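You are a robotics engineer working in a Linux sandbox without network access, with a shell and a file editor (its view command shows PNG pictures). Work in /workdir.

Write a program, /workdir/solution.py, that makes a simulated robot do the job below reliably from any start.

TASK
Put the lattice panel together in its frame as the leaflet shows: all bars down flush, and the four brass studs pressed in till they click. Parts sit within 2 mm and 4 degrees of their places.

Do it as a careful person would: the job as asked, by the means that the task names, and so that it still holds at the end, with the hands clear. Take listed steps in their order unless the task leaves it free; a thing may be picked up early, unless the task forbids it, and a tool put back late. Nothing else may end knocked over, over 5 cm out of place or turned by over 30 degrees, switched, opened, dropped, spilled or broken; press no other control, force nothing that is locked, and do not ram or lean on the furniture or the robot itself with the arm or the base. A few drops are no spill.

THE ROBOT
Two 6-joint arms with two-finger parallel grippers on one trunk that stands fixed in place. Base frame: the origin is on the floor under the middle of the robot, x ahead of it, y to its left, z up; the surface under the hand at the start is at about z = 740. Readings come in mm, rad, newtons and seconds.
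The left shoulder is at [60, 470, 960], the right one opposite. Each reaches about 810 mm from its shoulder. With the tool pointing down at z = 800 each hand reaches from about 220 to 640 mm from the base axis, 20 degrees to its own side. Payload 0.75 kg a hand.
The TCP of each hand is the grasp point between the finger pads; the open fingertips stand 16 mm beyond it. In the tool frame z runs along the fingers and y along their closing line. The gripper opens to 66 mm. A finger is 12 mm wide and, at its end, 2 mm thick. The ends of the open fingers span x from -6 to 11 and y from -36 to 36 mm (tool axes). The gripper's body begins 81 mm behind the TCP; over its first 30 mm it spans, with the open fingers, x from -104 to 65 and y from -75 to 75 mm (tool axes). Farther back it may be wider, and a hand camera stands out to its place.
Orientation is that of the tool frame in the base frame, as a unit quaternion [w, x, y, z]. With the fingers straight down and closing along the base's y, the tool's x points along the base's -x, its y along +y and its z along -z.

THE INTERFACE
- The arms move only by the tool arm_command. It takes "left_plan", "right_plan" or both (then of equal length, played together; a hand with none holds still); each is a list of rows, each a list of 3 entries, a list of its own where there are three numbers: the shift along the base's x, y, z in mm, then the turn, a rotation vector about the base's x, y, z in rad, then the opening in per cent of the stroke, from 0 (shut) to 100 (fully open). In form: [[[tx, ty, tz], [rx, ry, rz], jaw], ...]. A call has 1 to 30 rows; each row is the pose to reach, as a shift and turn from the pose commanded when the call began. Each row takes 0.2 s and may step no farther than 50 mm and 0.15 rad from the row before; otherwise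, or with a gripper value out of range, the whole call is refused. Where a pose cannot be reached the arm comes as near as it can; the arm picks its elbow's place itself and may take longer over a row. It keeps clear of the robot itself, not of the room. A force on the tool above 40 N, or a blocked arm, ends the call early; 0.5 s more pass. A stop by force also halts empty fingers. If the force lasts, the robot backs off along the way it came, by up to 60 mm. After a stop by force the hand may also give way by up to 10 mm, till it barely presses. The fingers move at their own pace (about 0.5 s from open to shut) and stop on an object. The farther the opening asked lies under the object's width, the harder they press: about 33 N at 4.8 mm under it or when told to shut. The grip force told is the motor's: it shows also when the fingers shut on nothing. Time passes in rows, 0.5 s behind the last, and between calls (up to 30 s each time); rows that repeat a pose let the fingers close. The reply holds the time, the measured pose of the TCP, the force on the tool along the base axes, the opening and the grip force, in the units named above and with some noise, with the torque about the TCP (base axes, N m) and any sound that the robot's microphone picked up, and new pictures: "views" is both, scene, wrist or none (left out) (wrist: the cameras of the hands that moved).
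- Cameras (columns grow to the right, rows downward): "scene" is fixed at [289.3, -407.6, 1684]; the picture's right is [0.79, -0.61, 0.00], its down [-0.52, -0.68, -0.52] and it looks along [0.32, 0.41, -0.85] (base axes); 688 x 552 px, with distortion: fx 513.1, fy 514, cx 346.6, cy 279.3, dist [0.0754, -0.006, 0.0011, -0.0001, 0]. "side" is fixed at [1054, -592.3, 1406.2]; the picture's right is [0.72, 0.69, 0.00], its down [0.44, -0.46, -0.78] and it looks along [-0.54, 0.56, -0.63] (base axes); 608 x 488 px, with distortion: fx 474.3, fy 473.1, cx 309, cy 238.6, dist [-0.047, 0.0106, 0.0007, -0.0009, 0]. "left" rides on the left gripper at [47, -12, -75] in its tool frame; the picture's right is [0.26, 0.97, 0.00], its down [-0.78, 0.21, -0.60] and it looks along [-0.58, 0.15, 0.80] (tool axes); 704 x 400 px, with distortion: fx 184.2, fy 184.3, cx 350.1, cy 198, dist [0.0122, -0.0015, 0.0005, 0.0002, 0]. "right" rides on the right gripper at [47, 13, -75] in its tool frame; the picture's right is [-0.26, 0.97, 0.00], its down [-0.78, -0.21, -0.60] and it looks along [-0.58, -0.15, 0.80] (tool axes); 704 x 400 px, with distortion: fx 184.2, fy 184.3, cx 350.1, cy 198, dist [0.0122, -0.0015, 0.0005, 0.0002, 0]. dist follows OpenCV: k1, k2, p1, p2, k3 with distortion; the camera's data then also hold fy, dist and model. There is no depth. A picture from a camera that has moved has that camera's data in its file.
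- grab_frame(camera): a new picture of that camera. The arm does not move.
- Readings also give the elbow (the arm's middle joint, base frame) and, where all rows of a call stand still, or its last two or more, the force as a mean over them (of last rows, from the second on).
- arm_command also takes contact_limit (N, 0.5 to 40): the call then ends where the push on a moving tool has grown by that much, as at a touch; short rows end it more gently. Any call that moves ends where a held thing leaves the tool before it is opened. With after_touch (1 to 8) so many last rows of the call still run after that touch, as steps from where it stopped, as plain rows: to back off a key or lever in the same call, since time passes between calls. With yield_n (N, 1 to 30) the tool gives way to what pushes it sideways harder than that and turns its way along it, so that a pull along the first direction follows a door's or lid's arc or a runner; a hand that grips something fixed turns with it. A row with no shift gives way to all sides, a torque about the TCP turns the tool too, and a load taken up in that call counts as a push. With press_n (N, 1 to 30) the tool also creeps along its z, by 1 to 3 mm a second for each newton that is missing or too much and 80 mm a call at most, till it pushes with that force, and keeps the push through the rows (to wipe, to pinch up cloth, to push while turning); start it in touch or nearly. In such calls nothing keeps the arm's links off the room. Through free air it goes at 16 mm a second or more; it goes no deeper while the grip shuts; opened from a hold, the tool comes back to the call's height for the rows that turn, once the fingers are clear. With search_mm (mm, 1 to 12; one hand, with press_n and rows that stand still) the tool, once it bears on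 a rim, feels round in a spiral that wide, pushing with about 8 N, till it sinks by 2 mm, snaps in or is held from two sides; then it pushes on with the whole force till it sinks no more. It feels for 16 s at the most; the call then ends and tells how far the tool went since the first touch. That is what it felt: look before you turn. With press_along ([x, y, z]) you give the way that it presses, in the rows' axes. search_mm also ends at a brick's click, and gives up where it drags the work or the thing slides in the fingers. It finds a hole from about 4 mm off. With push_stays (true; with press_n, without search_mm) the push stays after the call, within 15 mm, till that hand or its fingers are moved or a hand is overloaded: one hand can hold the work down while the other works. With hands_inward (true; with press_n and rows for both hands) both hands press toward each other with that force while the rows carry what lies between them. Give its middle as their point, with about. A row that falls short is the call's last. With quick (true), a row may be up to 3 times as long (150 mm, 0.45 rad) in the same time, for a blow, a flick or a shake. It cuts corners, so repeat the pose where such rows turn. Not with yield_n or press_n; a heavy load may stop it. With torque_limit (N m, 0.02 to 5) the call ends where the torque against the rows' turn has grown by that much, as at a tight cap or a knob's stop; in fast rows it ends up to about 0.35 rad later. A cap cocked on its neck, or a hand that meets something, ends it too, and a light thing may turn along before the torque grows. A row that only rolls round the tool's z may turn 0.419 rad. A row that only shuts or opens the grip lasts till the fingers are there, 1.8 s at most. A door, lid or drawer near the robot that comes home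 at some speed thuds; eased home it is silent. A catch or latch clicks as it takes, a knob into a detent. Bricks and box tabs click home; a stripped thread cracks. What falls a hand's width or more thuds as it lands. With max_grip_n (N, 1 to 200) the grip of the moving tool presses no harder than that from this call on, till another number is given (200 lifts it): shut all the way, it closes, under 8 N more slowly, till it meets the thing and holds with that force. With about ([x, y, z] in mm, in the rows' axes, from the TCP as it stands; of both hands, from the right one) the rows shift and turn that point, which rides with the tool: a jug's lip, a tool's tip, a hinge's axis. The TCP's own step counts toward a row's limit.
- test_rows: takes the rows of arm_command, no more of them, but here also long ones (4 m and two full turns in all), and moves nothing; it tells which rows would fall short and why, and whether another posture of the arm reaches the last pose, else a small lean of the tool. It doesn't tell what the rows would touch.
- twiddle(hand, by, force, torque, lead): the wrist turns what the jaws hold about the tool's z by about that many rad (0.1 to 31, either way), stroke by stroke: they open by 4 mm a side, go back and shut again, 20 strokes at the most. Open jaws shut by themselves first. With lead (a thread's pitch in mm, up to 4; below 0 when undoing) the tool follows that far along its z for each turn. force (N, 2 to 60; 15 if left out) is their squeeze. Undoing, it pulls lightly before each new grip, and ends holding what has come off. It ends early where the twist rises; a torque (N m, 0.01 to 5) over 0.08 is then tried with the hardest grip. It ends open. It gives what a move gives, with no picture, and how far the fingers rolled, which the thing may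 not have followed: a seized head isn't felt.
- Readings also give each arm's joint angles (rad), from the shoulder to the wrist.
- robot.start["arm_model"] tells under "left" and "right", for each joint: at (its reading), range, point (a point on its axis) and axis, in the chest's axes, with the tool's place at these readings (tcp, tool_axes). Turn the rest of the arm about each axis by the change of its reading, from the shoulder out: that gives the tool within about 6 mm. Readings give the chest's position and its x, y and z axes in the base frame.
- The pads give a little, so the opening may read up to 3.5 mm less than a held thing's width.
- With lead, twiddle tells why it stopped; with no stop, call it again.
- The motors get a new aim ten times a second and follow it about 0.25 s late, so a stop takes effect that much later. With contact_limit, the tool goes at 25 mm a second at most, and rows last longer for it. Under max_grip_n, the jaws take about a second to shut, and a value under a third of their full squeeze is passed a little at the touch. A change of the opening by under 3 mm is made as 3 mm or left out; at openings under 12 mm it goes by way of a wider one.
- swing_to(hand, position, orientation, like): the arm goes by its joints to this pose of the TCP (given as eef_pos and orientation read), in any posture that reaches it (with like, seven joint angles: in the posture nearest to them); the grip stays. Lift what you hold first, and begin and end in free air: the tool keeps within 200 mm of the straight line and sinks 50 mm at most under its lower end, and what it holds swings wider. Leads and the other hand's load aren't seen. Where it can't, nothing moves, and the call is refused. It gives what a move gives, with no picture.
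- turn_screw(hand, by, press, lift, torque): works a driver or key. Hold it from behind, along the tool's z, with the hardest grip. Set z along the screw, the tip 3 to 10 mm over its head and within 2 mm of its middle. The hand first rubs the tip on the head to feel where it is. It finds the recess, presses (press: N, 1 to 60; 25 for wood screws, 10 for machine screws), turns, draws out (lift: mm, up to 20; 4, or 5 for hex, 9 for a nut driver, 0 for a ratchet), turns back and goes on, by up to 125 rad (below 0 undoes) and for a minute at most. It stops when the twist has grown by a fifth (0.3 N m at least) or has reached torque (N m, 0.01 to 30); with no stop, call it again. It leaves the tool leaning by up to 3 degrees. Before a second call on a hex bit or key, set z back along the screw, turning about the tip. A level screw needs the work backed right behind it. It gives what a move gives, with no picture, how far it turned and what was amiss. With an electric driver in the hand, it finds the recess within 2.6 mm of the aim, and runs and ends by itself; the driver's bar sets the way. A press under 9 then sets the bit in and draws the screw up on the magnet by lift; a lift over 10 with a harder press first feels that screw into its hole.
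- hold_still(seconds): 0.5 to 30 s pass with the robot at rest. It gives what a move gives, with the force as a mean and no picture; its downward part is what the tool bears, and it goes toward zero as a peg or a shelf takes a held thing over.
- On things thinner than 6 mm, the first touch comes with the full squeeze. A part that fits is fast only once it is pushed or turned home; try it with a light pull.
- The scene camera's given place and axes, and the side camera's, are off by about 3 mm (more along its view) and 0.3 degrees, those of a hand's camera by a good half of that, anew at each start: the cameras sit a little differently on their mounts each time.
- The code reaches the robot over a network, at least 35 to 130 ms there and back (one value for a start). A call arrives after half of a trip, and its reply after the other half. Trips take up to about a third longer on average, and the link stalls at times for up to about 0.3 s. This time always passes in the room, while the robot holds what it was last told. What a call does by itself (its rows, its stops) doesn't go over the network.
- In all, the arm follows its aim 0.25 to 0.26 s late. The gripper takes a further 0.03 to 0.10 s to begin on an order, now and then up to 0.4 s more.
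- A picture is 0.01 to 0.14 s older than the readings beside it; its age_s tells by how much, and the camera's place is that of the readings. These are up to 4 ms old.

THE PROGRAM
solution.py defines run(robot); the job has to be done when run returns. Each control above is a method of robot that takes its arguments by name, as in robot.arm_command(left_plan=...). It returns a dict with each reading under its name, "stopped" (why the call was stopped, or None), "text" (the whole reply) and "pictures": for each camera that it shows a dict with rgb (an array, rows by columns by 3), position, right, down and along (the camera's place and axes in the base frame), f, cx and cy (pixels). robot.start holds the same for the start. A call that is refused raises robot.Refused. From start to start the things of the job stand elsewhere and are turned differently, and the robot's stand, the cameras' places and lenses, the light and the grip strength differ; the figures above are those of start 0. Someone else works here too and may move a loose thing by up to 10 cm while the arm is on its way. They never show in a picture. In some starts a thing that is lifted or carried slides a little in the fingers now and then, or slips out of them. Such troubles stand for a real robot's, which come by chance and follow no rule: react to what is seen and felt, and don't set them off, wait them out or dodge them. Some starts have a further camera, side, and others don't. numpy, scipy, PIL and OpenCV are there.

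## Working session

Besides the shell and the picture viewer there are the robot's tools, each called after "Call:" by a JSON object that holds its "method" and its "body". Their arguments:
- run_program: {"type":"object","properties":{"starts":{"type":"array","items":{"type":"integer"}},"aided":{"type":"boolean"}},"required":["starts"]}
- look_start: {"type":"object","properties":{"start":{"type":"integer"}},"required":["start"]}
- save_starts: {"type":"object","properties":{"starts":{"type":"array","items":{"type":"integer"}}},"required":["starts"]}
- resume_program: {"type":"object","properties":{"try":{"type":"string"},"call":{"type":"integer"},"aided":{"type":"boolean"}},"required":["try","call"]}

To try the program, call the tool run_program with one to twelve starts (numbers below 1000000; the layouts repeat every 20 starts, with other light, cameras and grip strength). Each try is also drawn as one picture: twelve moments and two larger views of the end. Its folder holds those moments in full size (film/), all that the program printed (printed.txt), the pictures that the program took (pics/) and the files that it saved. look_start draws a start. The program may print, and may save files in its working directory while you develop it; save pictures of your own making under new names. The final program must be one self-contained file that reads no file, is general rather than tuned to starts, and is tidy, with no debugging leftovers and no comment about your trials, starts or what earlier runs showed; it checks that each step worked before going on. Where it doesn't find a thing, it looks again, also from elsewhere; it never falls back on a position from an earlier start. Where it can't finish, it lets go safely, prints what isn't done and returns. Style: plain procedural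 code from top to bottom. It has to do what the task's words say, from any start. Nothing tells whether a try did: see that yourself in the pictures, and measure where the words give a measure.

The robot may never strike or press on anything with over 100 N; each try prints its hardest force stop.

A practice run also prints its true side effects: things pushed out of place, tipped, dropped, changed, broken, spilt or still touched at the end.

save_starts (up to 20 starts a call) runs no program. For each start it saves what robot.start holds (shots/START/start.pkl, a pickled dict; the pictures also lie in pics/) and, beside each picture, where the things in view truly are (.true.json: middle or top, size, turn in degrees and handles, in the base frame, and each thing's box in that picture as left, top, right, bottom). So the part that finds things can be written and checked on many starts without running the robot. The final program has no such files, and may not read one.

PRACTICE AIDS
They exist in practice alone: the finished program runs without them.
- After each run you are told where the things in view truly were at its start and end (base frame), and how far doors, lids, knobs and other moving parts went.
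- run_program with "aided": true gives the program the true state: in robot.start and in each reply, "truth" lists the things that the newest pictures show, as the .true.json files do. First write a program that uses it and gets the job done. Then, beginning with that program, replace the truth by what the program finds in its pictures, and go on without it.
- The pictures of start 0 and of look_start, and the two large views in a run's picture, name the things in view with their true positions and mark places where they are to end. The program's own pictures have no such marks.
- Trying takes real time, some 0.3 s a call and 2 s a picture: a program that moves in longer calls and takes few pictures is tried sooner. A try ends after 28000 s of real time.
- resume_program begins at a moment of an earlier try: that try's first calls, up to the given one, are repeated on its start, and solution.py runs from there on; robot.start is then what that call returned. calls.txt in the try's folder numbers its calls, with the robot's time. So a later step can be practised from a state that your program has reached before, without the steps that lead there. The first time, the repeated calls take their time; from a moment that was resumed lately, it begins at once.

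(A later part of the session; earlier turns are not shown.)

```bash
cd /workdir; cat src/20_vision.py src/30_arms.py
```

```text
# ---------------------------------------------------------------- cameras and model fitting

def camera_of(picture):
    axes = np.array([picture["right"], picture["down"], picture["along"]], float).T
    rgb = cv2.GaussianBlur(picture["rgb"].astype(np.float32), (0, 0), 0.6)
    total = rgb.sum(2)
    grey = (np.ptp(rgb, axis=2) < 0.12 * total) & (total > 0.6 * np.percentile(total, 60)) & (rgb.max(2) < 245)
    table = np.median(rgb[grey], axis=0) if grey.sum() > 500 else np.full(3, 130.0)
    return {"pose": pose_of(picture["position"], Rotation.from_matrix(axes).as_matrix()),
            "focal": np.array([picture["f"], picture.get("fy", picture["f"])]),
            "centre": np.array([picture["cx"], picture["cy"]]), "dist": picture.get("dist", np.zeros(5)),
            "image": (rgb / table).astype(np.float32), "hidden": np.zeros(rgb.shape[:2], bool)}


def project(camera, points):
    """Pixels of points that are given in the camera's own axes."""
    depth = np.maximum(points[..., 2], 1e-3)
    x, y = np.clip(points[..., 0] / depth, -2.6, 2.6), np.clip(points[..., 1] / depth, -2.6, 2.6)
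    k1, k2, p1, p2, k3 = camera["dist"]
    r2 = x * x + y * y
    radial = 1 + r2 * (k1 + r2 * (k2 + r2 * k3))
    u = x * radial + 2 * p1 * x * y + p2 * (r2 + 2 * x * x)
    v = y * radial + p1 * (r2 + 2 * y * y) + 2 * p2 * x * y
    return np.stack([u, v], -1) * camera["focal"] + camera["centre"]


def in_view(camera, pixels):
    rows, columns = camera["hidden"].shape
    u, v = pixels[..., 0].round().astype(int), pixels[..., 1].round().astype(int)
    inside = (u > 2) & (u < columns - 3) & (v > 2) & (v < rows - 3)
    return inside & ~camera["hidden"][v.clip(0, rows - 1), u.clip(0, columns - 1)]


def hide(camera, points, margin):
    """Mark the outline of a convex thing as hiding what lies behind it."""
    points = apply(inverse(camera["pose"]), points)
    points = points[points[:, 2] > 3]
    if len(points) > 2:
        mask = np.zeros(camera["hidden"].shape, np.uint8)
        outline = cv2.convexHull(project(camera, points).round().astype(np.int32))
        cv2.fillConvexPoly(mask, outline, 1)
        cv2.polylines(mask, [outline], True, 1, 2 * margin)
        camera["hidden"] |= mask > 0


def hide_fingers(camera, tool, opening):
    for piece in FINGER:
        for side in (1, -1):
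            hide(camera, apply(tool, (piece + [0, opening / 2, 0]) * [1, side, 1]), 4)


def sample(image, pixels):
    pixels = pixels.astype(np.float32)
    return cv2.remap(image, pixels[..., 0], pixels[..., 1], cv2.INTER_LINEAR, borderMode=cv2.BORDER_REPLICATE)


def tone(rgb):
    """Log brightness and (weighted) redness of colours that are relative to the table's."""
    redness = (rgb[..., 0] - rgb[..., 2]) / (rgb[..., 0] + rgb[..., 2] + 0.08)
    return np.stack([np.log(rgb.mean(-1) + 0.04), 2.5 * redness], -1)


def cast(origin, rays, things):
    """For each ray: how far it gets, the thing it meets (-1: the table) and that face's normal."""
    far = np.where(rays[:, 2] < -1e-6, (TABLE_Z - origin[2]) / np.minimum(rays[:, 2], -1e-6), 1e6)
    met, normals = np.full(len(rays), -1), np.tile(UP, (len(rays), 1))
    for index, thing in enumerate(things):
        shape, axes = SHAPES[thing["kind"]], thing["pose"][:3, :3]
        start, way = apply(inverse(thing["pose"]), origin), rays @ axes + 1e-9
        a, b = (shape["low"].min(0) - start) / way, (shape["high"].max(0) - start) / way
        near = np.flatnonzero(np.minimum(a, b).max(1).clip(0) < np.maximum(a, b).min(1))
        a, b = (shape["low"] - start) / way[near, None], (shape["high"] - start) / way[near, None]
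        ray, piece = np.nonzero(np.minimum(a, b).max(2).clip(0) < np.maximum(a, b).min(2))
        ray, planes = near[ray], shape["planes"][piece]
        slope = np.einsum("nkj,nj->nk", planes[..., :3], way[ray])
        crossing = -(planes[..., :3] @ start + planes[..., 3]) / slope
        entries = np.where(slope < 0, crossing, -np.inf)
        entry = entries.max(1)
        hit = np.flatnonzero((entry > 0) & (entry < np.where(slope > 0, crossing, np.inf).min(1)) & (entry < far[ray]))
        hit = hit[np.argsort(-entry[hit])]
        far[ray[hit]], met[ray[hit]] = entry[hit], index
        normals[ray[hit]] = planes[hit, entries[hit].argmax(1), :3] @ axes.T
    return far, met, normals


def expected_tone(things, met, normals):
    looks = np.array([LOOKS[SHAPES[t["kind"]]["look"]] for t in things] + [LOOKS["table"]])[met]
    shade = np.where(looks[:, 1] > 0.6, 0.9, 0.42 + 0.58 * normals[:, 2].clip(0) ** 1.5)
    return np.stack([np.log(looks[:, 0] * shade + 0.04), 2.5 * looks[:, 1]], -1)


def edge_points(camera, things, gap=4.0):
    """Points on the edges that the camera should see, with the change of tone across each."""
    eye, to_camera = camera["pose"][:3, 3], inverse(camera["pose"])
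    found = []
    for index, thing in enumerate(things):
        if thing.get("unsure"):
            continue
        shape, placed = SHAPES[thing["kind"]], to_camera @ thing["pose"]
        points = apply(placed, shape["points"])
        facing = np.einsum("nkj,nj->nk", shape["faces"] @ placed[:3, :3].T, points) < 0
        crease = (shape["faces"][:, 0] * shape["faces"][:, 1]).sum(1) < 0.8
        keep = np.flatnonzero((points[:, 2] > 12) & ((facing[:, 0] != facing[:, 1]) | (facing[:, 0] & crease)))
        pixels = project(camera, points[keep])
        along = project(camera, points[keep] + 0.1 * shape["tangents"][keep] @ placed[:3, :3].T) - pixels
        size = np.linalg.norm(along, axis=1) + 1e-9
        ok = in_view(camera, pixels) & (shape["lottery"][keep] * gap < 10 * size * shape["spans"][keep])
        found.append(np.c_[np.full(len(keep), index), shape["points"][keep], points[keep], along[:, ::-1] * [-1, 1] / size[:, None]][ok])
    found = np.vstack(found)
    owner, points, across = found[:, 0].astype(int), found[:, 4:7], found[:, 7:9]
    aside = np.c_[across / camera["focal"], np.zeros(len(found))] * points[:, 2:]
    rays = np.vstack([points, points - aside, points + aside]) @ camera["pose"][:3, :3].T
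    far, met, normals = cast(eye, rays, things)
    tones = expected_tone(things, met, normals).reshape(3, -1, 2)
    step, met = tones[2] - tones[1], met.reshape(3, -1)
    unsure = np.array([bool(t.get("unsure")) for t in things] + [False])
    ok = (far[:len(found)] > 1 - 0.4 / np.linalg.norm(points, axis=1)) & (np.linalg.norm(step, axis=1) > 0.25)
    ok &= ((met[1] == owner) | (met[2] == owner)) & ~unsure[met[1]] & ~unsure[met[2]]
    return {"owner": owner[ok], "local": found[ok, 1:4], "across": across[ok], "step": step[ok], "tones": tones[1:, ok]}


def edge_profiles(camera, edges, pixels, reach):
    """How well each pixel across each edge point looks like that edge, and where its steepest spot is."""
    offsets = np.arange(-reach - 3, reach + 4)
    across = edges["across"][:, None]
    line = pixels[:, None] + offsets[None, :, None] * across
    rgb = sum(sample(camera["image"], line + k * across[..., ::-1] * [-1, 1]) for k in (-1, 0, 1)) / 3
    slope = np.linalg.norm(rgb[:, 2:] - rgb[:, :-2], axis=2)
    before, here, after = slope[:, 1:-3], slope[:, 2:-2], slope[:, 3:-1]
    tones = tone(rgb)
    change = (tones[:, 5:-1] + tones[:, 4:-2] - tones[:, 2:-4] - tones[:, 1:-5]) / 2
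    size = np.linalg.norm(change, axis=2) + 1e-6
    wanted = np.linalg.norm(edges["step"], axis=1)[:, None]
    agreement = np.einsum("nsj,nj->ns", change, edges["step"]) / size / wanted
    score = ((agreement - 0.3) / 0.5).clip(0, 1) * (size / (0.45 * wanted)).clip(0, 1) ** 2
    score *= (here >= before) & (here > after) & in_view(camera, line[:, 3:-3])
    exact = offsets[3:-3] + 0.5 * (after - before) / np.maximum(2 * here - before - after, 1e-6)
    return score, exact


def edge_pixels(camera, things, edges):
    poses = np.array([t["pose"] for t in things])[edges["owner"]]
    arms = np.einsum("nij,nj->ni", poses[:, :3, :3], edges["local"])
    points = apply(inverse(camera["pose"]), arms + poses[:, :3, 3])
    return project(camera, points), points, arms


def fit(camera, things, spread, reaches=(14, 10, 7, 5, 3, 2, 2)):
    """Move the camera and the things till their edges lie on the picture's.

    spread is a 6 x k matrix whose columns are the likely errors of the camera's pose; a thing's own
    "spread" is the same for it, and a thing that is "held" rides with the camera. Each thing gets
    "seen" (edge points in view) and "match" (the share of them that the picture bears out).
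    """
    movers = [camera] + things
    bases = [spread] + [t.get("spread", np.zeros((6, 0))) for t in things]
    first = np.cumsum([0] + [b.shape[1] for b in bases])
    held = np.array([bool(t.get("held")) for t in things])
    state, stiffness = np.zeros(first[-1]), np.eye(first[-1])
    for reach in reaches:
        edges = edge_points(camera, things, 4.0 if reach < 6 else 7.0)
        owner = edges["owner"]
        if len(owner) == 0:
            break
        start = edge_pixels(camera, things, edges)[0]
        score, exact = edge_profiles(camera, edges, start, reach + 1)
        for width in np.array([0.7, 0.5, 0.35, 0.3]) * reach:
            pixels, points, arms = edge_pixels(camera, things, edges)
            misses = exact - ((pixels - start) * edges["across"]).sum(1)[:, None]
            weights = score * np.exp(-0.5 * (misses / width) ** 2)
            rows, best = np.arange(len(owner)), weights.argmax(1)
            miss, weight = misses[rows, best], weights[rows, best] / (2.0 * width) ** 2
            pull = edges["across"] * camera["focal"] / points[:, 2:]
            pull = np.c_[pull, -(pull * points[:, :2]).sum(1) / points[:, 2]] @ camera["pose"][:3, :3].T
            rays = points @ camera["pose"][:3, :3].T
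            jacobian = np.zeros((len(owner), first[-1]))
            jacobian[:, :first[1]] = -(np.c_[pull, np.cross(rays, pull)] * ~held[owner, None]) @ spread
            for index in range(len(things)):
                mine = owner == index
                jacobian[mine, first[index + 1]:first[index + 2]] = np.c_[pull[mine], np.cross(arms[mine], pull[mine])] @ bases[index + 1]
            stiffness = jacobian.T @ (jacobian * weight[:, None]) + np.eye(first[-1])
            change = np.linalg.solve(stiffness, jacobian.T @ (weight * miss) - state)
            state += change
            before = inverse(camera["pose"])
            for mover, basis, a, b in zip(movers, bases, first, first[1:]):
                if mover.get("held"):
                    mover["pose"] = camera["pose"] @ before @ mover["pose"]
                mover["pose"] = nudged(mover["pose"], basis @ change[a:b])
    covariance = np.linalg.inv(stiffness)
    good = np.zeros(0, bool) if len(owner) == 0 else (np.abs(miss) < 1.0) & (score[rows, best] > 0.3)
    for index, (mover, basis, a, b) in enumerate(zip(movers, bases, first, first[1:])):
        mine = (owner == index - 1) if index else np.ones(len(owner), bool)
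        mover["seen"], mover["match"] = int(mine.sum()), good[mine].sum() / max(mine.sum(), 1)
        mover["doubt"] = basis @ covariance[a:b, a:b] @ basis.T


def best_steps(camera, things, mover, spread, count=3):
    """Nudges of the camera or of one thing, out of many within the spread, that suit the picture best."""
    edges = edge_points(camera, things, 6.0)
    mine = np.flatnonzero([mover is things[i] or (mover is camera and not things[i].get("held")) for i in edges["owner"]])
    if len(mine) < 8:
        return [np.zeros(6)]
    edges = {key: edges[key][mine[::1 + len(mine) // 260]] for key in ("owner", "local", "across", "step")}
    _, points, arms = edge_pixels(camera, things, edges)
    axes, dice = camera["pose"][:3, :3], np.random.default_rng(0)
    levers = points @ axes.T if mover is camera else arms
    tones, wanted = tone(camera["image"]), edges["step"] / (edges["step"] ** 2).sum(1)[:, None]
    tries = dice.normal(size=(2400, spread.shape[1]))
    for blur, scatter in ((2.5, 0.3), (2.0, 0.15), (1.3, 0.07), (1.0, 0.0)):
        steps = tries @ spread.T * (-1 if mover is camera else 1)
        moved = points + (steps[:, None, :3] + np.cross(steps[:, None, 3:], levers)) @ axes
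        pixels, soft = project(camera, moved), cv2.GaussianBlur(tones, (0, 0), blur)
        change = sample(soft, pixels + 1.3 * blur * edges["across"]) - sample(soft, pixels - 1.3 * blur * edges["across"])
        scores = np.where(in_view(camera, pixels), (change * wanted).sum(2).clip(-0.2, 0.6), 0.1).mean(1)
        tries = tries[np.argsort(0.002 * (tries ** 2).sum(1) - scores)]
        if scatter:
            tries = np.repeat(tries[:50], 20, axis=0) + scatter * dice.normal(size=(1000, spread.shape[1]))
    chosen = [tries[0]]
    for candidate in tries[:500]:
        if len(chosen) < count and min(length(candidate - c) for c in chosen) > 0.8:
            chosen.append(candidate)
    return [spread @ c for c in chosen]


# ---------------------------------------------------------------- the arms

STROKE = 66.0
TIP = 17.0                      # from the TCP to the fingertips
FRICTION = np.array([4.5, 12.0, 7.0, 2.0, 2.0, 4.0]) * 1e-3    # how far an aim must lead its joint to move it
SAG = np.array([0.0, 3.9, 2.8, 8.0, 7.0, 0.0]) * 1e-5         # rad for each mm of lever

# Likely errors of the readings: of each joint, then (shift and turn) of the shoulder's place, of the
# camera on its mount, and what is left over at one spot. An arm's "errors" are learnt from its pictures.
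ERROR_SIZES = np.r_[0.02, 0.012, 0.015, 0.05, 0.015, 0.05, np.repeat([4.0, 0.006, 2.0, 0.004, 0.5, 0.0025], 3)]


def arm_of(robot, hand):
    model, chest = robot.start["arm_model"][hand], np.array(robot.start["chest position"])
    used = np.flatnonzero(np.any(model["axis"], axis=1))
    axes = np.array(model["axis"])[used]
    arm = {"robot": robot, "hand": hand, "used": used,
           "at": np.array(model["at"])[used], "range": np.array(model["range"])[used],
           "axes": axes / np.linalg.norm(axes, axis=1)[:, None], "points": np.array(model["point"])[used] + chest,
           "tool": pose_of(model["tcp"] + chest, Rotation.from_matrix(np.transpose(model["tool_axes"])).as_matrix()),
           "opening": STROKE, "lag": np.zeros(6), "errors": np.zeros(24), "doubt": np.diag(ERROR_SIZES ** 2)}
    arm["forearm"] = length(arm["tool"][:3, 3] - arm["points"][4])
    take_reading(arm, robot.start)
    arm["mount"] = inverse(arm["read"]) @ camera_of(robot.start["pictures"][hand])["pose"]
    return arm


def forward(arm, joints):
    """The tool's pose by the arm's model, and each joint's axis and place."""
    pose, axes, places = np.eye(4), np.zeros((6, 3)), np.zeros((6, 3))
    for i, spin in enumerate(turn(arm["axes"] * (joints - arm["at"])[:, None])):
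        point = arm["points"][i]
        axes[i], places[i] = pose[:3, :3] @ arm["axes"][i], apply(pose, point)
        pose = pose @ pose_of(point - spin @ point, spin)
    return pose @ arm["tool"], axes, places


def jacobian_of(arm, joints):
    pose, axes, places = forward(arm, joints)
    return pose, np.vstack([np.cross(axes, pose[:3, 3] - places).T, axes.T])


def carried(offset):
    """Turns a nudge about one point into the same nudge about a point that lies offset from it."""
    matrix = np.eye(6)
    matrix[:3, 3:] = np.cross(np.eye(3), offset).T
    return matrix


def drift(arm, pose):
    return carried(pose[:3, 3] - arm["points"][1]) @ arm["errors"][6:12] + arm["errors"][18:]


def tool_pose(arm, joints=None):
    """Where the tool truly is at these readings (or at the latest)."""
    pose = forward(arm, (arm["joints"] if joints is None else joints) + arm["errors"][:6])[0]
    return nudged(pose, drift(arm, pose))


def solve(arm, goal):
    """The readings at which the tool is truly at the goal, elbow up; None if it is out of reach."""
    pose = nudged(goal, -drift(arm, goal))
    shoulder, elbow, wrist = arm["points"][[1, 2, 4]]
    upper, lower = length(elbow - shoulder), length(wrist - elbow)
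    ray = pose[:3, 3] - pose[:3, 2] * arm["forearm"] - shoulder
    if not 200 < length(ray) < upper + lower - 2:
        return None
    joints = arm["at"].copy()
    for sign, span in ((-1, wrist - shoulder), (1, ray)):
        reach = length(span)
        rise = np.arcsin(span[2] / reach) + np.arccos((upper ** 2 + reach ** 2 - lower ** 2) / (2 * upper * reach))
        bend = np.arccos((reach ** 2 - upper ** 2 - lower ** 2) / (2 * upper * lower))
        joints[:3] += sign * np.array([np.arctan2(span[1], span[0]) * arm["axes"][0, 2], -rise, bend])
    joints[3:] = 0
    rest = forward(arm, joints)[0][:3, :3].T @ pose[:3, :3]
    joints[3:] = np.arctan2(rest[1, 2], rest[0, 2]), np.arccos(rest[2, 2].clip(-1, 1)), np.arctan2(rest[2, 1], -rest[2, 0])
    joints[[3, 5]] *= arm["axes"][0, 2]
    reached, jacobian = jacobian_of(arm, joints)
    joints += np.linalg.solve(jacobian.T @ jacobian + 1e-4 * np.eye(6), jacobian.T @ difference(pose, reached)) - arm["errors"][:6]
    inside = np.all((joints > arm["range"][:, 0] + 0.04) & (joints < arm["range"][:, 1] - 0.04))
    return joints if inside else None


def sag(arm, joints):
    """How far each joint comes to rest beyond its aim."""
    pose, axes, places = forward(arm, joints)
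    weight_at = 0.75 * places[4] + 0.25 * pose[:3, 3]
    return -SAG * np.cross(axes, weight_at - places)[:, 2] + arm["lag"]


def take_reading(arm, reply):
    w, x, y, z = reply[arm["hand"] + "_orientation"]
    arm["read"] = pose_of(reply[arm["hand"] + "_eef_pos"], Rotation.from_quat([x, y, z, w]).as_matrix())
    joints = np.array(reply[arm["hand"] + "_joint angles"])[arm["used"]]
    pose, jacobian = jacobian_of(arm, joints)
    weights = np.array([3.0, 3.0, 3.0, 800.0, 800.0, 800.0])
    jacobian = jacobian * weights[:, None]
    arm["joints"] = joints + np.linalg.solve(jacobian.T @ jacobian + 1e6 * np.eye(6), jacobian.T @ (weights * difference(arm["read"], pose)))
    arm["gap"], arm["force"] = reply[arm["hand"] + "_opening"], np.array(reply[arm["hand"] + "_contact_force"])


def take_control(arm):
    """Give the arm an aim that is known, where it stands: rows are told from the last aim."""
    arm["aim"] = arm["joints"] - sag(arm, arm["joints"])
    pose, like = forward(arm, arm["aim"])[0], np.zeros(7)
    like[arm["used"]] = arm["aim"]
    x, y, z, w = Rotation.from_matrix(pose[:3, :3]).as_quat()
    take_reading(arm, arm["robot"].swing_to(hand=arm["hand"], position=pose[:3, 3].tolist(), orientation=[w, x, y, z], like=like.tolist()))


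def send(arm, aims, opening=None, **options):
    """Play joint aims, one a row. Tells whether the call ran to its end."""
    start = forward(arm, arm["aim"])[0]
    arm["opening"] = arm["opening"] if opening is None else opening
    steps = [difference(forward(arm, aim)[0], start) for aim in aims]
    rows = [[s[:3].tolist(), s[3:].tolist(), 100 * arm["opening"] / STROKE] for s in steps]
    reply = arm["robot"].arm_command(**{arm["hand"] + "_plan": rows}, **options)
    take_reading(arm, reply)
    arm["aim"], arm["reply"] = aims[-1].copy(), reply
    if reply["stopped"]:
        take_control(arm)
    return not reply["stopped"]


def drive(arm, path, speed=36.0, opening=None):
    """Take the joints along a path, leading each by its friction, and end with that lead taken off."""
    aims, here = [], arm["joints"]
    for goal in path:
        way = goal - here
        marks = [forward(arm, here + way * s)[0] for s in np.linspace(0, 1, 3)]
        step = 2 * np.max([np.abs(difference(a, b)) for a, b in zip(marks, marks[1:])], axis=0)
        count = int(np.ceil(max(length(step[:3]) / speed, length(step[3:]) / 0.11, 0.01)))
        lead = FRICTION * (way / (0.25 * FRICTION)).clip(-1, 1)
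        aims += [q - sag(arm, q) + lead for q in here + way * np.arange(1, count + 1)[:, None] / count]
        here = goal
    aims += [aims[-1], here - sag(arm, here)]
    return all(send(arm, aims[first:first + 30], opening) for first in range(0, len(aims), 30))


def path_between(arm, start, goal, count=None):
    """Joint angles that take the wrist along a straight line while the tool turns evenly; None if there are none."""
    wrists = [pose[:3, 3] - pose[:3, 2] * arm["forearm"] for pose in (start, goal)]
    spin = difference(goal, start)[3:]
    count = count or int(np.ceil(max(length(wrists[1] - wrists[0]) / 70, length(spin) / 0.22, 0.01)))
    path = []
    for share in np.arange(1, count + 1) / count:
        axes = turn(spin * share) @ start[:3, :3]
        path.append(solve(arm, pose_of(wrists[0] + (wrists[1] - wrists[0]) * share + axes[:, 2] * arm["forearm"], axes)))
        if path[-1] is None:
            return None
    return path


def move(arm, *goals, speed=36.0, opening=None):
    path, here = [], tool_pose(arm)
    for goal in goals:
        path, here = path + path_between(arm, here, goal), goal
    return drive(arm, path, speed, opening)


def grip(arm, opening):
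    return send(arm, [arm["aim"]] * 2, opening)
```

```bash
cd /workdir; cat src/40_look.py devtail.py exp10.py dev.py
```

```text
# ---------------------------------------------------------------- looking

def spread_of(thing):
    """The ways in which a thing may lie off its believed pose."""
    sizes = {"fixed": (0, 0, 0, 0, 0, 0), "loose": (2, 2, 0, 0, 0, 0.015), "held": (2, 0.3, 2, 0.003, 0.02, 0.003),
             "set": (0.5, 0.5, 2, 0.02, 0.02, 0.003), "home": (0.4, 0.4, 0, 0, 0, 0.002)}[thing["state"]]
    axes = turn(UP * yaw_of(thing["pose"]))
    return (np.kron(np.eye(2), axes) * sizes)[:, np.flatnonzero(sizes)]


def squared(grip):
    """A thing's pose in the tool's axes, once the pads have centred it and turned it flat to themselves."""
    across = grip[:3, 1]
    spin = np.cross(across, [0, np.sign(across[1]), 0])
    return pose_of(grip[:3, 3] * [1, 0, 1], turn(spin * np.arcsin(length(spin)) / (length(spin) + 1e-12)) @ grip[:3, :3])


def look(arm, things):
    """Take a picture with the arm's camera; learn from it where the arm and the things in view are."""
    camera = camera_of(arm["robot"].grab_frame(camera=arm["hand"])["pictures"][arm["hand"]])
    errors, doubt = arm["errors"], arm["doubt"]
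    errors[18:], doubt[18:], doubt[:, 18:] = 0, 0, 0
    doubt[18:, 18:] = np.diag(ERROR_SIZES[18:] ** 2)
    tool = tool_pose(arm)
    camera["pose"] = expected = tool @ nudged(arm["mount"], errors[12:18])
    hide_fingers(camera, tool, arm["gap"])
    at_camera = carried(expected[:3, 3] - tool[:3, 3])
    effect = np.hstack([at_camera @ jacobian_of(arm, arm["joints"] + errors[:6])[1], carried(expected[:3, 3] - arm["points"][1]),
                        np.kron(np.eye(2), tool[:3, :3]), at_camera])
    prior = effect @ doubt @ effect.T
    spread = np.linalg.cholesky(prior)
    for thing in things:
        thing["held"] = thing.get("arm") is arm
        if thing["state"] == "held":
            thing["pose"] = tool_pose(thing["arm"]) @ squared(thing["grip"])
        thing["spread"] = spread_of(thing)
    best = None
    for step in ([np.zeros(6)] if np.trace(prior[3:, 3:]) < 0.012 ** 2 else best_steps(camera, things, camera, spread)):
        trial = dict(camera, pose=nudged(expected, step)), [dict(thing) for thing in things]
        fit(*trial, spread, (10, 7, 5, 3, 2, 2))
        best = trial if best is None or trial[0]["match"] > best[0]["match"] else best
        if best[0]["match"] > 0.6:
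            break
    camera, found = best
    if camera["match"] > 0.5:
        gain = doubt @ effect.T @ np.linalg.inv(prior)
        errors += gain @ difference(camera["pose"], expected)
        doubt += gain @ (camera["doubt"] - prior) @ gain.T
        for thing, now in zip(things, found):
            thing.update(seen=now["seen"], match=now["match"])
            if now["seen"] > 15 and now["match"] > 0.45:
                thing["pose"] = now["pose"]
                if thing["held"]:
                    thing["grip"] = inverse(tool_pose(arm)) @ now["pose"]
    return camera, found
import pickle as _pickle, time as _time
np.set_printoptions(linewidth=220,suppress=True,precision=2)
def tr(*a):
    with open('trace.txt','a') as f: print(*a,file=f)
class Rec:
    def __init__(s,robot): s.r=robot;s.start=robot.start;s.Refused=robot.Refused;s.log=[];s.tag=''
    def __getattr__(s,n):
        def f(**k):
            r=getattr(s.r,n)(**k);s.log.append(dict(call=n,args=k,r=r,tag=s.tag));return r
        return f
    def save(s): _pickle.dump(dict(start=s.start,log=s.log),open('log.pkl','wb'))
def tool(p,yaw,lean,roll=0):
    d=np.radians
    return pose_of(p,turn([0,0,d(yaw)])@turn([d(roll),0,0])@turn([0,-d(lean),0])@np.diag([-1.,1,-1]))
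def truth_things(L):
    out=[]
    for t in L:
        k={'long teak bar':'long','short ash bar':'short','brass stud':'stud','lattice frame':'frame'}.get(t['name'])
        if k:
            c=list(t['centre']); 
            if k=='stud': c[2]+=14-HEAD_HEIGHT
            out.append(dict(kind=k,pose=flat_pose(*c,np.radians(t['yaw']))))
    return out
_n=[0]
def lookd(arm,things,tag=''):
    b=tool_pose(arm);t0=_time.time();c,f=look(arm,things);d=difference(tool_pose(arm),b)
    _n[0]+=1
    tr('LOOK',_n[0],tag,'seen',c['seen'],'match %.2f'%c['match'],'shift',d[:3],(d[3:]*1000).round(1),[(t['kind'][0]+t['state'][0],t['seen'],round(float(t['match']),2)) for t in f if t['seen']>15])
    cv2.imwrite('ov_%03d_%s.png'%(_n[0],tag),overlay(c,f,2));return c,f
def overlay(camera,things,sc=2,gap=3.0):
    im=np.clip(camera['image']*140,0,255)[:,:,::-1].astype(np.uint8).copy()
    im[camera['hidden'],0]=np.minimum(im[camera['hidden'],0],215)+40
    im=cv2.resize(im,None,fx=sc,fy=sc,interpolation=cv2.INTER_CUBIC)
    e=edge_points(camera,things,gap)
    if len(e['owner']):
        px=edge_pixels(camera,things,e)[0]; s,x=edge_profiles(camera,e,px,2)
        ok=((s>.3)&(np.abs(x)<1)).any(1)
        for p,o in zip(px,ok):
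            cv2.circle(im,tuple((((p+.5)*sc-.5)*8).round().astype(int).tolist()),6,(0,255,0) if o else (255,0,255),-1,cv2.LINE_AA,3)
    return im
def start_things(robot):
    th=truth_things(robot.start['truth'])
    th=[t for t in th if t['kind']!='frame']+[dict(kind='frame',pose=flat_pose(572,40,752,-np.pi/2))]
    for t in th: t['state']='fixed' if t['kind']=='frame' else 'loose'
    return th
def showtruth(robot):
    r=robot.grab_frame(camera='scene')
    tr('TRUTH',[(t['name'].split()[0],t['centre'],t['yaw']) for t in r.get('truth',[]) if 'bar' in t['name'] or 'stud' in t['name']])
def settle_d(a,goal,n=5,tol=0.8,gain=0.4):
    for i in range(n):
        d=difference(tool_pose(a),goal)
        if length(d[:2])<tol and abs(d[2])<1.5 and length(d[3:])<0.006: break
        q=solve(a,goal);drive(a,[q]);a['lag']+=gain*(a['joints']-q)
    d=difference(tool_pose(a),goal);tr('  settled',i,'d',d[:3],(d[3:]*1000).round(1),'F',a['force'],'gap',a['gap'])
def tipgrasp(x,z,heading,lean,roll=0):
    T=tool([x,0,z],heading,lean,roll);T[:3,3]-=T[:3,2]*TIP;return T
def up(T,z): return nudged(T,np.array([0,0,z,0,0,0.]))
def rel(A,B):
    d=inverse(B)@A;return 'p %s r %s'%(d[:3,3].round(2),(turn_vector(d[:3,:3])*1000).round(1))
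_drive=drive;DRV=[]
def drive(arm,path,*a,**k):
    before=arm['joints'].copy();r=_drive(arm,path,*a,**k)
    DRV.append(dict(h=arm['hand'],before=before,path=np.array(path),after=arm['joints'].copy(),lag=arm['lag'].copy(),ok=r,aim=arm['aim'].copy()));return r
_save=Rec.save
def _save2(s): _save(s);_pickle.dump(DRV,open('drv.pkl','wb'))
Rec.save=_save2
def pick(a,things,bar,G):
    move(a,up(bar['pose']@G,70),up(bar['pose']@G,35),opening=26);lookd(a,things,'hover')
    settle_d(a,up(bar['pose']@G,25),3);move(a,bar['pose']@G);settle_d(a,bar['pose']@G)
    grip(a,0);tr('gap',a['gap'],a['reply'][a['hand']+'_grip_force'],a['force'],'tool',rel(tool_pose(a),bar['pose']@G))
    bar.update(state='held',arm=a,grip=inverse(tool_pose(a))@bar['pose'])
    move(a,up(tool_pose(a),50),speed=16);lookd(a,things,'lifted');tr('grip',rel(inverse(bar['grip']),G),a['gap'])
def insert(a,things,bar,G,S):
    robot=a['robot']
    move(a,up(S@G,50),speed=25);lookd(a,things,'over');tr('grip',rel(inverse(bar['grip']),G),'bar',rel(bar['pose'],S))
    for z in (28,19,15,7):
        move(a,up(S,z)@inverse(bar['grip']),speed=6)
        if z in (28,15): settle_d(a,up(S,z)@inverse(bar['grip']))
        lookd(a,things,'z%d'%z);tr(z,'grip',rel(inverse(bar['grip']),G),'bar',rel(bar['pose'],S),a['force'])
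    grip(a,22);bar.update(state='set',arm=None);bar['pose']=up(S,2);lookd(a,things,'open');tr('bar',rel(bar['pose'],S))
    move(a,up(tool_pose(a),50),speed=12);lookd(a,things,'clear');tr('bar',rel(bar['pose'],S));showtruth(robot)
def run(robot):
    robot=Rec(robot)
    try:
        things=start_things(robot);frame=things[-1]
        a=arm_of(robot,'right');take_control(a)
        move(a,tool([450,-150,900],30,10),opening=32);lookd(a,things,'cal')
        move(a,tool([509,-44,830],90,25));lookd(a,things,'cal')
        move(a,tool([520,-150,830],10,25));lookd(a,things,'cal')
        for slot,k,lean in ((509,1,27),(551,2,30)):
            bar=max([t for t in things if t['kind']=='long' and t['state']=='loose'],key=lambda t:t['pose'][1,3])
            G=tipgrasp(-42*k+3,-6,0,lean)
            pick(a,things,bar,G)
            insert(a,things,bar,G,frame['pose']@flat_pose(0,slot-572,0,np.pi))
        move(a,tool([350,-350,950],0,0))
        a=arm_of(robot,'left');take_control(a)
        move(a,tool([450,150,900],-30,10),opening=32);lookd(a,things,'cal')
        move(a,tool([509,144,830],-90,25));lookd(a,things,'cal')
        move(a,tool([520,250,830],-10,25));lookd(a,things,'cal')
        for slot,k,lean in ((61,0,24),(19,1,25)):
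            bar=min([t for t in things if t['kind']=='short' and t['state']=='loose'],key=lambda t:t['pose'][0,3])
            G=tipgrasp(-42*k+3,-6,0,lean)
            pick(a,things,bar,G)
            insert(a,things,bar,G,frame['pose']@flat_pose(40-slot,0,0,np.pi/2))
    finally: robot.save()
import glob,pickle,json,sys,time
for _f in sorted(glob.glob('/workdir/src/[0-8]*.py')): exec(compile(open(_f).read(),_f,'exec'))
np.set_printoptions(linewidth=200,suppress=True,precision=2)
def truth_things(L):
    out=[]
    for t in L:
        k={'long teak bar':'long','short ash bar':'short','brass stud':'stud','lattice frame':'frame'}.get(t['name'])
        if k:
            c=list(t['centre']); 
            if k=='stud': c[2]+=14-HEAD_HEIGHT
            out.append(dict(kind=k,pose=flat_pose(*c,np.radians(t['yaw']))))
    return out
def overlay(camera,things,sc=2,gap=3.0):
    im=np.clip(camera['image']*140,0,255)[:,:,::-1].astype(np.uint8).copy()
    im[camera['hidden']]//=2; im[camera['hidden'],0]+=40
    im=cv2.resize(im,None,fx=sc,fy=sc,interpolation=cv2.INTER_CUBIC)
    e=edge_points(camera,things,gap)
    if len(e['owner']):
        px=edge_pixels(camera,things,e)[0]; s,x=edge_profiles(camera,e,px,2)
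        ok=((s>.3)&(np.abs(x)<1)).any(1)
        for p,o in zip(px,ok):
            cv2.circle(im,tuple((((p+.5)*sc-.5)*8).round().astype(int).tolist()),6,(0,255,0) if o else (255,0,255),-1,cv2.LINE_AA,3)
    return im
def all_truth(s):
    th={}
    for f in glob.glob(f'/workdir/shots/{s}/pics/*.true.json'):
        for t in json.load(open(f))['things']: th[(t['name'],tuple(t['centre']))]=t
    th[('lattice frame',(572.,40.,752.))]=dict(name='lattice frame',centre=[572,40,752],yaw=-90)
    return truth_things([th[k] for k in sorted(th)])
def plots(panels,path,cols=2,W=800,H=300):
    C=[(200,0,0),(0,0,220),(0,150,0),(0,0,0),(200,0,200),(0,160,200)];ims=[]
    for title,series in panels:
        im=np.full((H,W,3),255,np.uint8)
        series=[(np.arange(len(s)),np.asarray(s)) if not isinstance(s,tuple) else (np.asarray(s[0]),np.asarray(s[1])) for s in series]
        X=np.concatenate([s[0] for s in series]);Y=np.concatenate([s[1] for s in series])
        fx=lambda x:50+(x-X.min())/(np.ptp(X)+1e-9)*(W-60); fy=lambda y:H-20-(y-Y.min())/(np.ptp(Y)+1e-9)*(H-40)
        for y in np.linspace(Y.min(),Y.max(),5): cv2.line(im,(50,int(fy(y))),(W,int(fy(y))),(220,)*3);cv2.putText(im,'%.1f'%y,(0,int(fy(y))),0,.4,(0,0,0))
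        for x in np.linspace(X.min(),X.max(),5): cv2.putText(im,'%.1f'%x,(int(fx(x))-25,H-4),0,.4,(0,0,0))
        for (x,y),c in zip(series,C*5):
            P=np.c_[fx(x),fy(y)].round().astype(np.int32);cv2.polylines(im,[P],False,c,1,cv2.LINE_AA)
            for p in P:cv2.circle(im,tuple(p.tolist()),2,c,-1)
        cv2.putText(im,title,(60,14),0,.5,(0,0,0));ims.append(im)
    while len(ims)%cols:ims.append(ims[0]*0)
    cv2.imwrite(path,np.vstack([np.hstack(ims[i:i+cols]) for i in range(0,len(ims),cols)]))
```

View /workdir/start0/pics/000_scene.png

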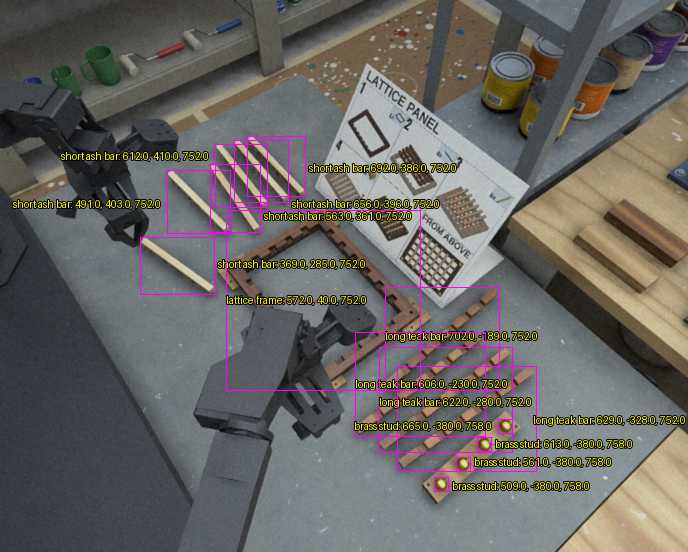

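```bash
cd /workdir; ls runs/013_start1 runs/013_start1/*/ | head -120; cat runs/013_start1/trace.txt | cut -c1-230; nproc; free -g; cat mont.py crop.py
```

```text
runs/013_start1:
calls.txt
drv.pkl
film
film.png
log.pkl
ov_001_cal.png
ov_002_cal.png
ov_003_cal.png
ov_004_hover.png
ov_005_lifted.png
ov_006_over.png
ov_007_z28.png
ov_008_z19.png
ov_009_z15.png
ov_010_z7.png
ov_011_open.png
ov_012_clear.png
ov_013_hover.png
ov_014_lifted.png
ov_015_over.png
ov_016_z28.png
ov_017_z19.png
ov_018_z15.png
ov_019_z7.png
ov_020_open.png
ov_021_clear.png
ov_022_cal.png
ov_023_cal.png
ov_024_cal.png
ov_025_hover.png
ov_026_lifted.png
ov_027_over.png
ov_028_z28.png
ov_029_z19.png
pics
printed.txt
solution.py
trace.txt

runs/013_start1/film/:
00_0s.png
01_14s.png
02_24s.png
03_37s.png
04_45s.png
05_57s.png
06_65s.png
07_77s.png
08_85s.png
09_101s.png
10_114s.png
11_121s.png

runs/013_start1/pics/:
000_left.json
000_left.png
000_right.json
000_right.png
000_scene.json
000_scene.png
000_side.json
000_side.png
003_right.json
003_right.png
006_right.json
006_right.png
008_right.json
008_right.png
011_right.json
011_right.png
022_right.json
022_right.png
024_right.json
024_right.png
030_right.json
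030_right.png
033_right.json
033_right.png
035_right.json
035_right.png
037_right.json
037_right.png
040_right.json
040_right.png
042_right.json
042_right.png
043_scene.json
043_scene.png
045_right.json
045_right.png
056_right.json
056_right.png
059_right.json
059_right.png
061_right.json
061_right.png
063_right.json
063_right.png
067_right.json
067_right.png
069_right.json
069_right.png
072_right.json
072_right.png
074_right.json
074_right.png
075_scene.json
075_scene.png
080_left.json
080_left.png
083_left.json
083_left.png
085_left.json
085_left.png
088_left.json
088_left.png
095_left.json
095_left.png
098_left.json
LOOK 1 cal seen 1351 match 0.79 shift [ 0.82  0.36 -1.26] [-15.8   0.4 -10. ] [('ll', 223, 0.92), ('ll', 103, 0.83), ('ll', 223, 0.85), ('ll', 223, 0.81), ('sl', 19, 0.53), ('sl', 71, 0.55), ('sl', 20, 0.35), ('sl', 29, 0.52), ('s
LOOK 2 cal seen 773 match 0.81 shift [ 0.14 -0.79  0.87] [ 2.5 -1.9  1.3] [('sl', 31, 0.68), ('sl', 29, 0.76), ('sl', 25, 0.64), ('sl', 27, 0.78), ('ff', 655, 0.83)]
LOOK 3 cal seen 1403 match 0.76 shift [ 0.03 -0.47  0.01] [-0.6  0.9 -0.7] [('ll', 202, 0.81), ('ll', 207, 0.89), ('ll', 293, 0.8), ('ll', 247, 0.67), ('sl', 23, 0.83), ('sl', 42, 0.95), ('sl', 36, 0.31), ('sl', 28, 0.25), ('ff', 
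LOOK 4 hover seen 1141 match 0.76 shift [-0.02  0.09 -0.2 ] [1.5 0.3 0.4] [('ll', 300, 0.69), ('ll', 144, 0.9), ('ll', 238, 0.84), ('ll', 131, 0.73), ('sl', 28, 0.29), ('ff', 300, 0.75)]
  settled 2 d [-0.2  -0.47 -1.47] [-1.9  1.9 -2.1] F [ 1.9  0.9 -1.7] gap 26.0
  settled 2 d [ 0.73  0.16 -0.35] [ 1.4 -4.5  0.3] F [ 3.2  2.3 -1.9] gap 26.0
gap 13.2 32.5 [2.6 0.7 0.1] tool p [-0.43 -0.49  0.64] r [ 0.9 -5.2 -0.9]
LOOK 5 lifted seen 1088 match 0.77 shift [-0.09 -0.22 -0.15] [-0.8 -0.3 -1.1] [('lh', 168, 0.61), ('ll', 92, 0.9), ('ll', 266, 0.84), ('ll', 159, 0.76), ('sl', 31, 0.29), ('ff', 363, 0.82)]
grip p [-0.41  0.02  1.34] r [-0.4 -1.7  1.2] 13.2
LOOK 6 over seen 700 match 0.72 shift [-0.23  0.27  0.04] [ 1.2 -1.1  1.6] [('lh', 181, 0.68), ('sl', 29, 0.72), ('sl', 16, 0.62), ('ff', 468, 0.75)]
grip p [-0.44  0.17  1.04] r [-0.7 -0.6  1.6] bar p [ 0.21  0.08 57.12] r [-3.5 -5.2  8.5]
  settled 3 d [-0.1  -0.69 -0.45] [-2.3  0.8  0.4] F [-8.  -5.6  0. ] gap 13.2
LOOK 7 z28 seen 630 match 0.77 shift [-0.25 -0.24  0.06] [0.2 1.  0. ] [('lh', 181, 0.62), ('sl', 27, 0.7), ('ff', 402, 0.85)]
28 grip p [-0.47  0.08  1.25] r [-0.2 -2.2  2.1] bar p [-1.08  0.51 27.61] r [2.  3.7 1.1] [-8.  -5.6  0. ]
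LOOK 8 z19 seen 607 match 0.76 shift [ 0.22 -0.12 -0.19] [-0.1 -1.2  0. ] [('lh', 180, 0.59), ('sl', 20, 0.65), ('ff', 383, 0.85)]
19 grip p [-0.52  0.08  1.3 ] r [ 0.  -2.8  1.6] bar p [ 0.35 -0.33 19.06] r [-1.  -4.   0.3] [-0.9 -0.4 -0.7]
  settled 0 d [ 0.31  0.02 -0.06] [ 2.6 -0.7 -1.3] F [ 6.8  5.8 -1.1] gap 13.2
LOOK 9 z15 seen 601 match 0.78 shift [0.07 0.04 0.25] [-0.1  0.7 -0.6] [('lh', 180, 0.62), ('sl', 19, 0.68), ('ff', 375, 0.85)]
15 grip p [-0.5   0.03  1.37] r [ 0.5 -2.   1.7] bar p [ 0.06 -0.4  15.4 ] r [ 0.3 -3.3 -1.6] [ 6.8  5.8 -1.1]
LOOK 10 z7 seen 583 match 0.77 shift [ 0.11 -0.12 -0.17] [-0.4 -0.5  0.6] [('lh', 176, 0.6), ('sl', 16, 0.69), ('sl', 19, 0.74), ('ff', 360, 0.87)]
7 grip p [-0.46 -0.04  1.41] r [ 0.3 -9.7  1.1] bar p [ 3.23 -0.54 11.96] r [-8.3 -4.7 -1.5] [ 3.8  3.2 -0.1]
LOOK 11 open seen 705 match 0.64 shift [-0.    0.1   0.01] [-0.2 -0.4  0.4] [('ls', 279, 0.34), ('sl', 17, 0.59), ('sl', 16, 0.62), ('sl', 23, 0.78), ('ff', 359, 0.87)]
bar p [0. 0. 2.] r [0. 0. 0.]
LOOK 12 clear seen 814 match 0.70 shift [-0.12 -0.46 -0.19] [0.7 0.9 0.6] [('ls', 238, 0.62), ('sl', 23, 0.74), ('sl', 29, 0.72), ('sl', 24, 0.75), ('ff', 488, 0.74)]
bar p [1.02 0.1  7.71] r [-9.8 -7.4 -2.5]
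TRUTH [('long', [509.0, 43.0, 758.0], 90.0), ('long', [616.0, -230.0, 752.0], -4.0), ('long', [568.0, -280.0, 752.0], -3.0), ('long', [611.0, -327.0, 752.0], 3.0), ('short', [385.0, 338.0, 752.0], -121.0), ('short', [513.0, 415.0,
LOOK 13 hover seen 1158 match 0.73 shift [-0.15  0.31 -0.17] [ 0.4  0.7 -2.5] [('ls', 19, 0.32), ('ll', 274, 0.72), ('ll', 271, 0.73), ('ll', 219, 0.72), ('sl', 41, 0.27), ('sl', 17, 0.24), ('ff', 317, 0.86)]
  settled 2 d [-0.31  0.58 -0.92] [4.5 1.3 0.7] F [ 3.7  2.5 -1.7] gap 26.0
  settled 2 d [-0.47 -0.16 -0.29] [ 1.7  2.5 -3.3] F [-0.1 -0.1 -1.5] gap 26.0
gap 13.2 33.1 [3.1 3.4 1. ] tool p [ 0.42  0.94 -0.07] r [-6.2  1.3  3.3]
LOOK 14 lifted seen 1119 match 0.78 shift [0.04 0.04 0.17] [-0.4 -0.9  0. ] [('lh', 169, 0.71), ('ll', 230, 0.86), ('ll', 258, 0.7), ('sl', 39, 0.31), ('sl', 24, 0.21), ('ff', 393, 0.9)]
grip p [0.25 0.2  0.29] r [0.1 2.2 2.4] 13.2
LOOK 15 over seen 955 match 0.77 shift [0.26 0.15 0.05] [-0.5  0.3 -0.7] [('ls', 156, 0.68), ('lh', 167, 0.59), ('sl', 23, 0.43), ('sl', 17, 0.76), ('ff', 592, 0.86)]
grip p [ 0.15 -0.12  0.17] r [-1.6  8.4 -1.7] bar p [-1.13 -0.15 48.78] r [ 2.3  0.2 -6.5]
  settled 0 d [ 0.06 -0.78  0.15] [-3.8  1.7  2.9] F [-5.8 -3.3 -0.1] gap 13.2
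LOOK 16 z28 seen 936 match 0.77 shift [ 0.08  0.13 -0.35] [ 0.3 -0.3 -0.3] [('ls', 149, 0.68), ('lh', 166, 0.58), ('sl', 17, 0.65), ('sl', 16, 0.75), ('ff', 579, 0.85)]
28 grip p [ 0.14 -0.21  0.43] r [-2.5  4.  -2.5] bar p [-0.85  0.08 27.32] r [1.1 7.9 1.4] [-5.8 -3.3 -0.1]
LOOK 17 z19 seen 920 match 0.76 shift [0.16 0.01 0.52] [0.5 0.  0.2] [('ls', 141, 0.65), ('lh', 154, 0.61), ('sl', 17, 0.65), ('sl', 17, 0.71), ('ff', 580, 0.83)]
19 grip p [ 0.22 -0.23  0.61] r [-2.2 -3.1 -2.1] bar p [-0.96  0.33 22.13] r [-6.5 13.5  7.1] [-11.2  -7.4   2. ]
  settled 1 d [ 0.33 -0.27  0.07] [-3.8 -3.5  1.8] F [ 1.2  2.3 -0.2] gap 13.2
LOOK 18 z15 seen 891 match 0.73 shift [-0.43 -0.15 -0.3 ] [-0.7  0.  -1.3] [('ls', 129, 0.64), ('lh', 166, 0.58), ('sl', 17, 0.59), ('sl', 20, 0.65), ('ff', 550, 0.8)]
15 grip p [ 0.23 -0.24  0.61] r [-1.1 -5.7 -1.9] bar p [-0.47  0.2  14.14] r [-2.6  7.   1.2] [ 1.2  2.3 -0.2]
LOOK 19 z7 seen 861 match 0.74 shift [-0.2  -0.21  0.04] [-0.   0.2 -0.1] [('ls', 122, 0.7), ('lh', 170, 0.6), ('sl', 18, 0.67), ('ff', 530, 0.79)]
7 grip p [ 0.33 -0.12  0.56] r [  0.2 -10.2   0.3] bar p [ 0.03 -1.17 11.68] r [-4.7  1.   0.2] [8.  4.9 3.4]
LOOK 20 open seen 965 match 0.73 shift [ 0.19 -0.13 -0.22] [-0.3  1.3  0.6] [('ls', 122, 0.73), ('ls', 247, 0.7), ('sl', 20, 0.45), ('sl', 22, 0.55), ('ff', 527, 0.77)]
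bar p [-0.15 -0.21  0.25] r [-4.9  0.9 -1.2]
LOOK 21 clear seen 1126 match 0.77 shift [-0.01 -0.1   0.13] [-0.  -0.7 -0.5] [('ls', 153, 0.67), ('ls', 267, 0.68), ('sl', 31, 0.61), ('sl', 25, 0.64), ('sl', 24, 0.79), ('ff', 617, 0.84)]
bar p [-0.12 -0.36  0.34] r [-23.6   0.5  -1.4]
TRUTH [('long', [509.0, 44.0, 758.0], 90.0), ('long', [551.0, 41.0, 752.0], 90.0), ('long', [568.0, -280.0, 752.0], -3.0), ('long', [611.0, -327.0, 752.0], 3.0), ('short', [385.0, 338.0, 752.0], -121.0), ('short', [513.0, 415.0, 7
LOOK 22 cal seen 1426 match 0.73 shift [-1.74 -2.52  3.14] [-26.7   6.8  44. ] [('ls', 122, 0.8), ('ls', 61, 0.8), ('ll', 75, 0.88), ('ll', 39, 0.72), ('sl', 168, 0.61), ('sl', 185, 0.83), ('sl', 160, 0.74), ('sl', 112, 0.68), ('s
LOOK 23 cal seen 1374 match 0.74 shift [ 0.47  1.88 -1.86] [ 3.7 -0.5  1.2] [('ls', 301, 0.71), ('ls', 209, 0.85), ('ll', 72, 0.83), ('ll', 57, 0.6), ('ff', 713, 0.73)]
LOOK 24 cal seen 1594 match 0.79 shift [-0.07 -0.6   0.08] [-0.8 -1.4 -1.7] [('ls', 287, 0.67), ('ls', 317, 0.86), ('ll', 28, 0.71), ('sl', 220, 0.78), ('sl', 228, 0.88), ('sl', 125, 0.81), ('sl', 71, 0.93), ('ff', 298, 0.76)]
LOOK 25 hover seen 592 match 0.74 shift [-0.2   0.57  0.35] [2.7 1.1 2.2] [('sl', 185, 0.71), ('sl', 76, 0.68), ('ff', 316, 0.79)]
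  settled 2 d [-0.5   0.24 -0.13] [ 1.   3.3 -0.8] F [-1.   1.   0.9] gap 26.0
  settled 0 d [-0.5   0.25 -0.63] [ 1.1  1.4 -0.4] F [-2.7  0.1 -0.6] gap 26.0
gap 13.2 32.8 [-2.7  0.5  0.3] tool p [ 0.31 -0.74  0.58] r [2.9 0.5 0.8]
LOOK 26 lifted seen 633 match 0.79 shift [-0.06 -0.26 -0.08] [-0.7  0.1 -0.8] [('ls', 32, 0.66), ('sh', 118, 0.81), ('sl', 95, 0.74), ('ff', 377, 0.82)]
grip p [-0.03 -0.06  0.66] r [-2.   5.4  0.1] 13.2
LOOK 27 over seen 1726 match 0.77 shift [-0.51 -0.07  0.1 ] [-1.4 -2.3  0.5] [('ls', 238, 0.73), ('ls', 506, 0.81), ('ll', 18, 0.83), ('sh', 114, 0.38), ('sl', 79, 0.8), ('sl', 143, 0.78), ('sl', 99, 0.62), ('sl', 38, 0.61), ('ff'
grip p [-0.03 -0.06  0.66] r [-2.   5.4  0.1] bar p [-2.02 -0.57 50.83] r [-0.3 -0.2 -1. ]
  settled 2 d [-0.02 -0.39  0.6 ] [-0.2 -0.4 -0.8] F [-1.6  2.1  0.1] gap 13.2
LOOK 28 z28 seen 1627 match 0.80 shift [-0.16 -0.2  -0.64] [ 0.4  1.2 -1.1] [('ls', 229, 0.71), ('ls', 556, 0.81), ('sh', 114, 0.45), ('sl', 61, 0.92), ('sl', 115, 0.88), ('sl', 98, 0.89), ('sl', 37, 0.76), ('ff', 417, 0.9)]
28 grip p [-0.03 -0.06  0.66] r [-2.   5.4  0.1] bar p [ 0.11 -0.43 28.47] r [2.4 0.6 0. ] [-1.6  2.1  0.1]
LOOK 29 z19 seen 1586 match 0.80 shift [0.22 0.1  0.07] [0.4 0.  0.8] [('ls', 226, 0.68), ('ls', 562, 0.8), ('sh', 110, 0.55), ('sl', 56, 0.93), ('sl', 112, 0.88), ('sl', 94, 0.86), ('sl', 34, 0.74), ('ff', 392, 0.88)]
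19 grip p [-0.21 -0.05  1.5 ] r [0.3 0.9 0.1] bar p [-1.27  0.62 18.97] r [3.2 6.1 2.4] [-9.7  8.7 -0.4]
2
               total        used        free      shared  buff/cache   available
Mem:               3           0           3           0           0           3
Swap:              0           0           0
import sys,cv2,numpy as np
# mont.py out scale cols files...
out,sc,cols=sys.argv[1],float(sys.argv[2]),int(sys.argv[3])
ims=[cv2.imread(f) for f in sys.argv[4:]]
H=max(i.shape[0] for i in ims);W=max(i.shape[1] for i in ims)
L=[]
for f,i in zip(sys.argv[4:],ims):
    c=np.zeros((H,W,3),np.uint8);c[:i.shape[0],:i.shape[1]]=i
    c=cv2.resize(c,None,fx=sc,fy=sc,interpolation=cv2.INTER_CUBIC if sc>1 else cv2.INTER_AREA)
    cv2.putText(c,f.split('/')[-1][:-4],(4,c.shape[0]-6),0,.5,(0,255,255),1);L.append(c)
while len(L)%cols:L.append(np.zeros_like(L[0]))
cv2.imwrite(out,np.vstack([np.hstack(L[i:i+cols]) for i in range(0,len(L),cols)]))
import sys,cv2,numpy as np
# crop.py out scale cols gamma file:x0,y0,w,h ...
out,sc,cols,g=sys.argv[1],float(sys.argv[2]),int(sys.argv[3]),float(sys.argv[4]);L=[]
for a in sys.argv[5:]:
    f,b=a.split(':');x,y,w,h=map(int,b.split(','))
    i=cv2.imread(f)[y:y+h,x:x+w];c=np.zeros((h,w,3),np.uint8);c[:i.shape[0],:i.shape[1]]=i
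    c=(255*(c/255.)**g).astype(np.uint8)
    L.append(cv2.resize(c,None,fx=sc,fy=sc,interpolation=cv2.INTER_CUBIC))
while len(L)%cols:L.append(np.zeros_like(L[0]))
cv2.imwrite(out,np.vstack([np.hstack(L[i:i+cols]) for i in range(0,len(L),cols)]))
```

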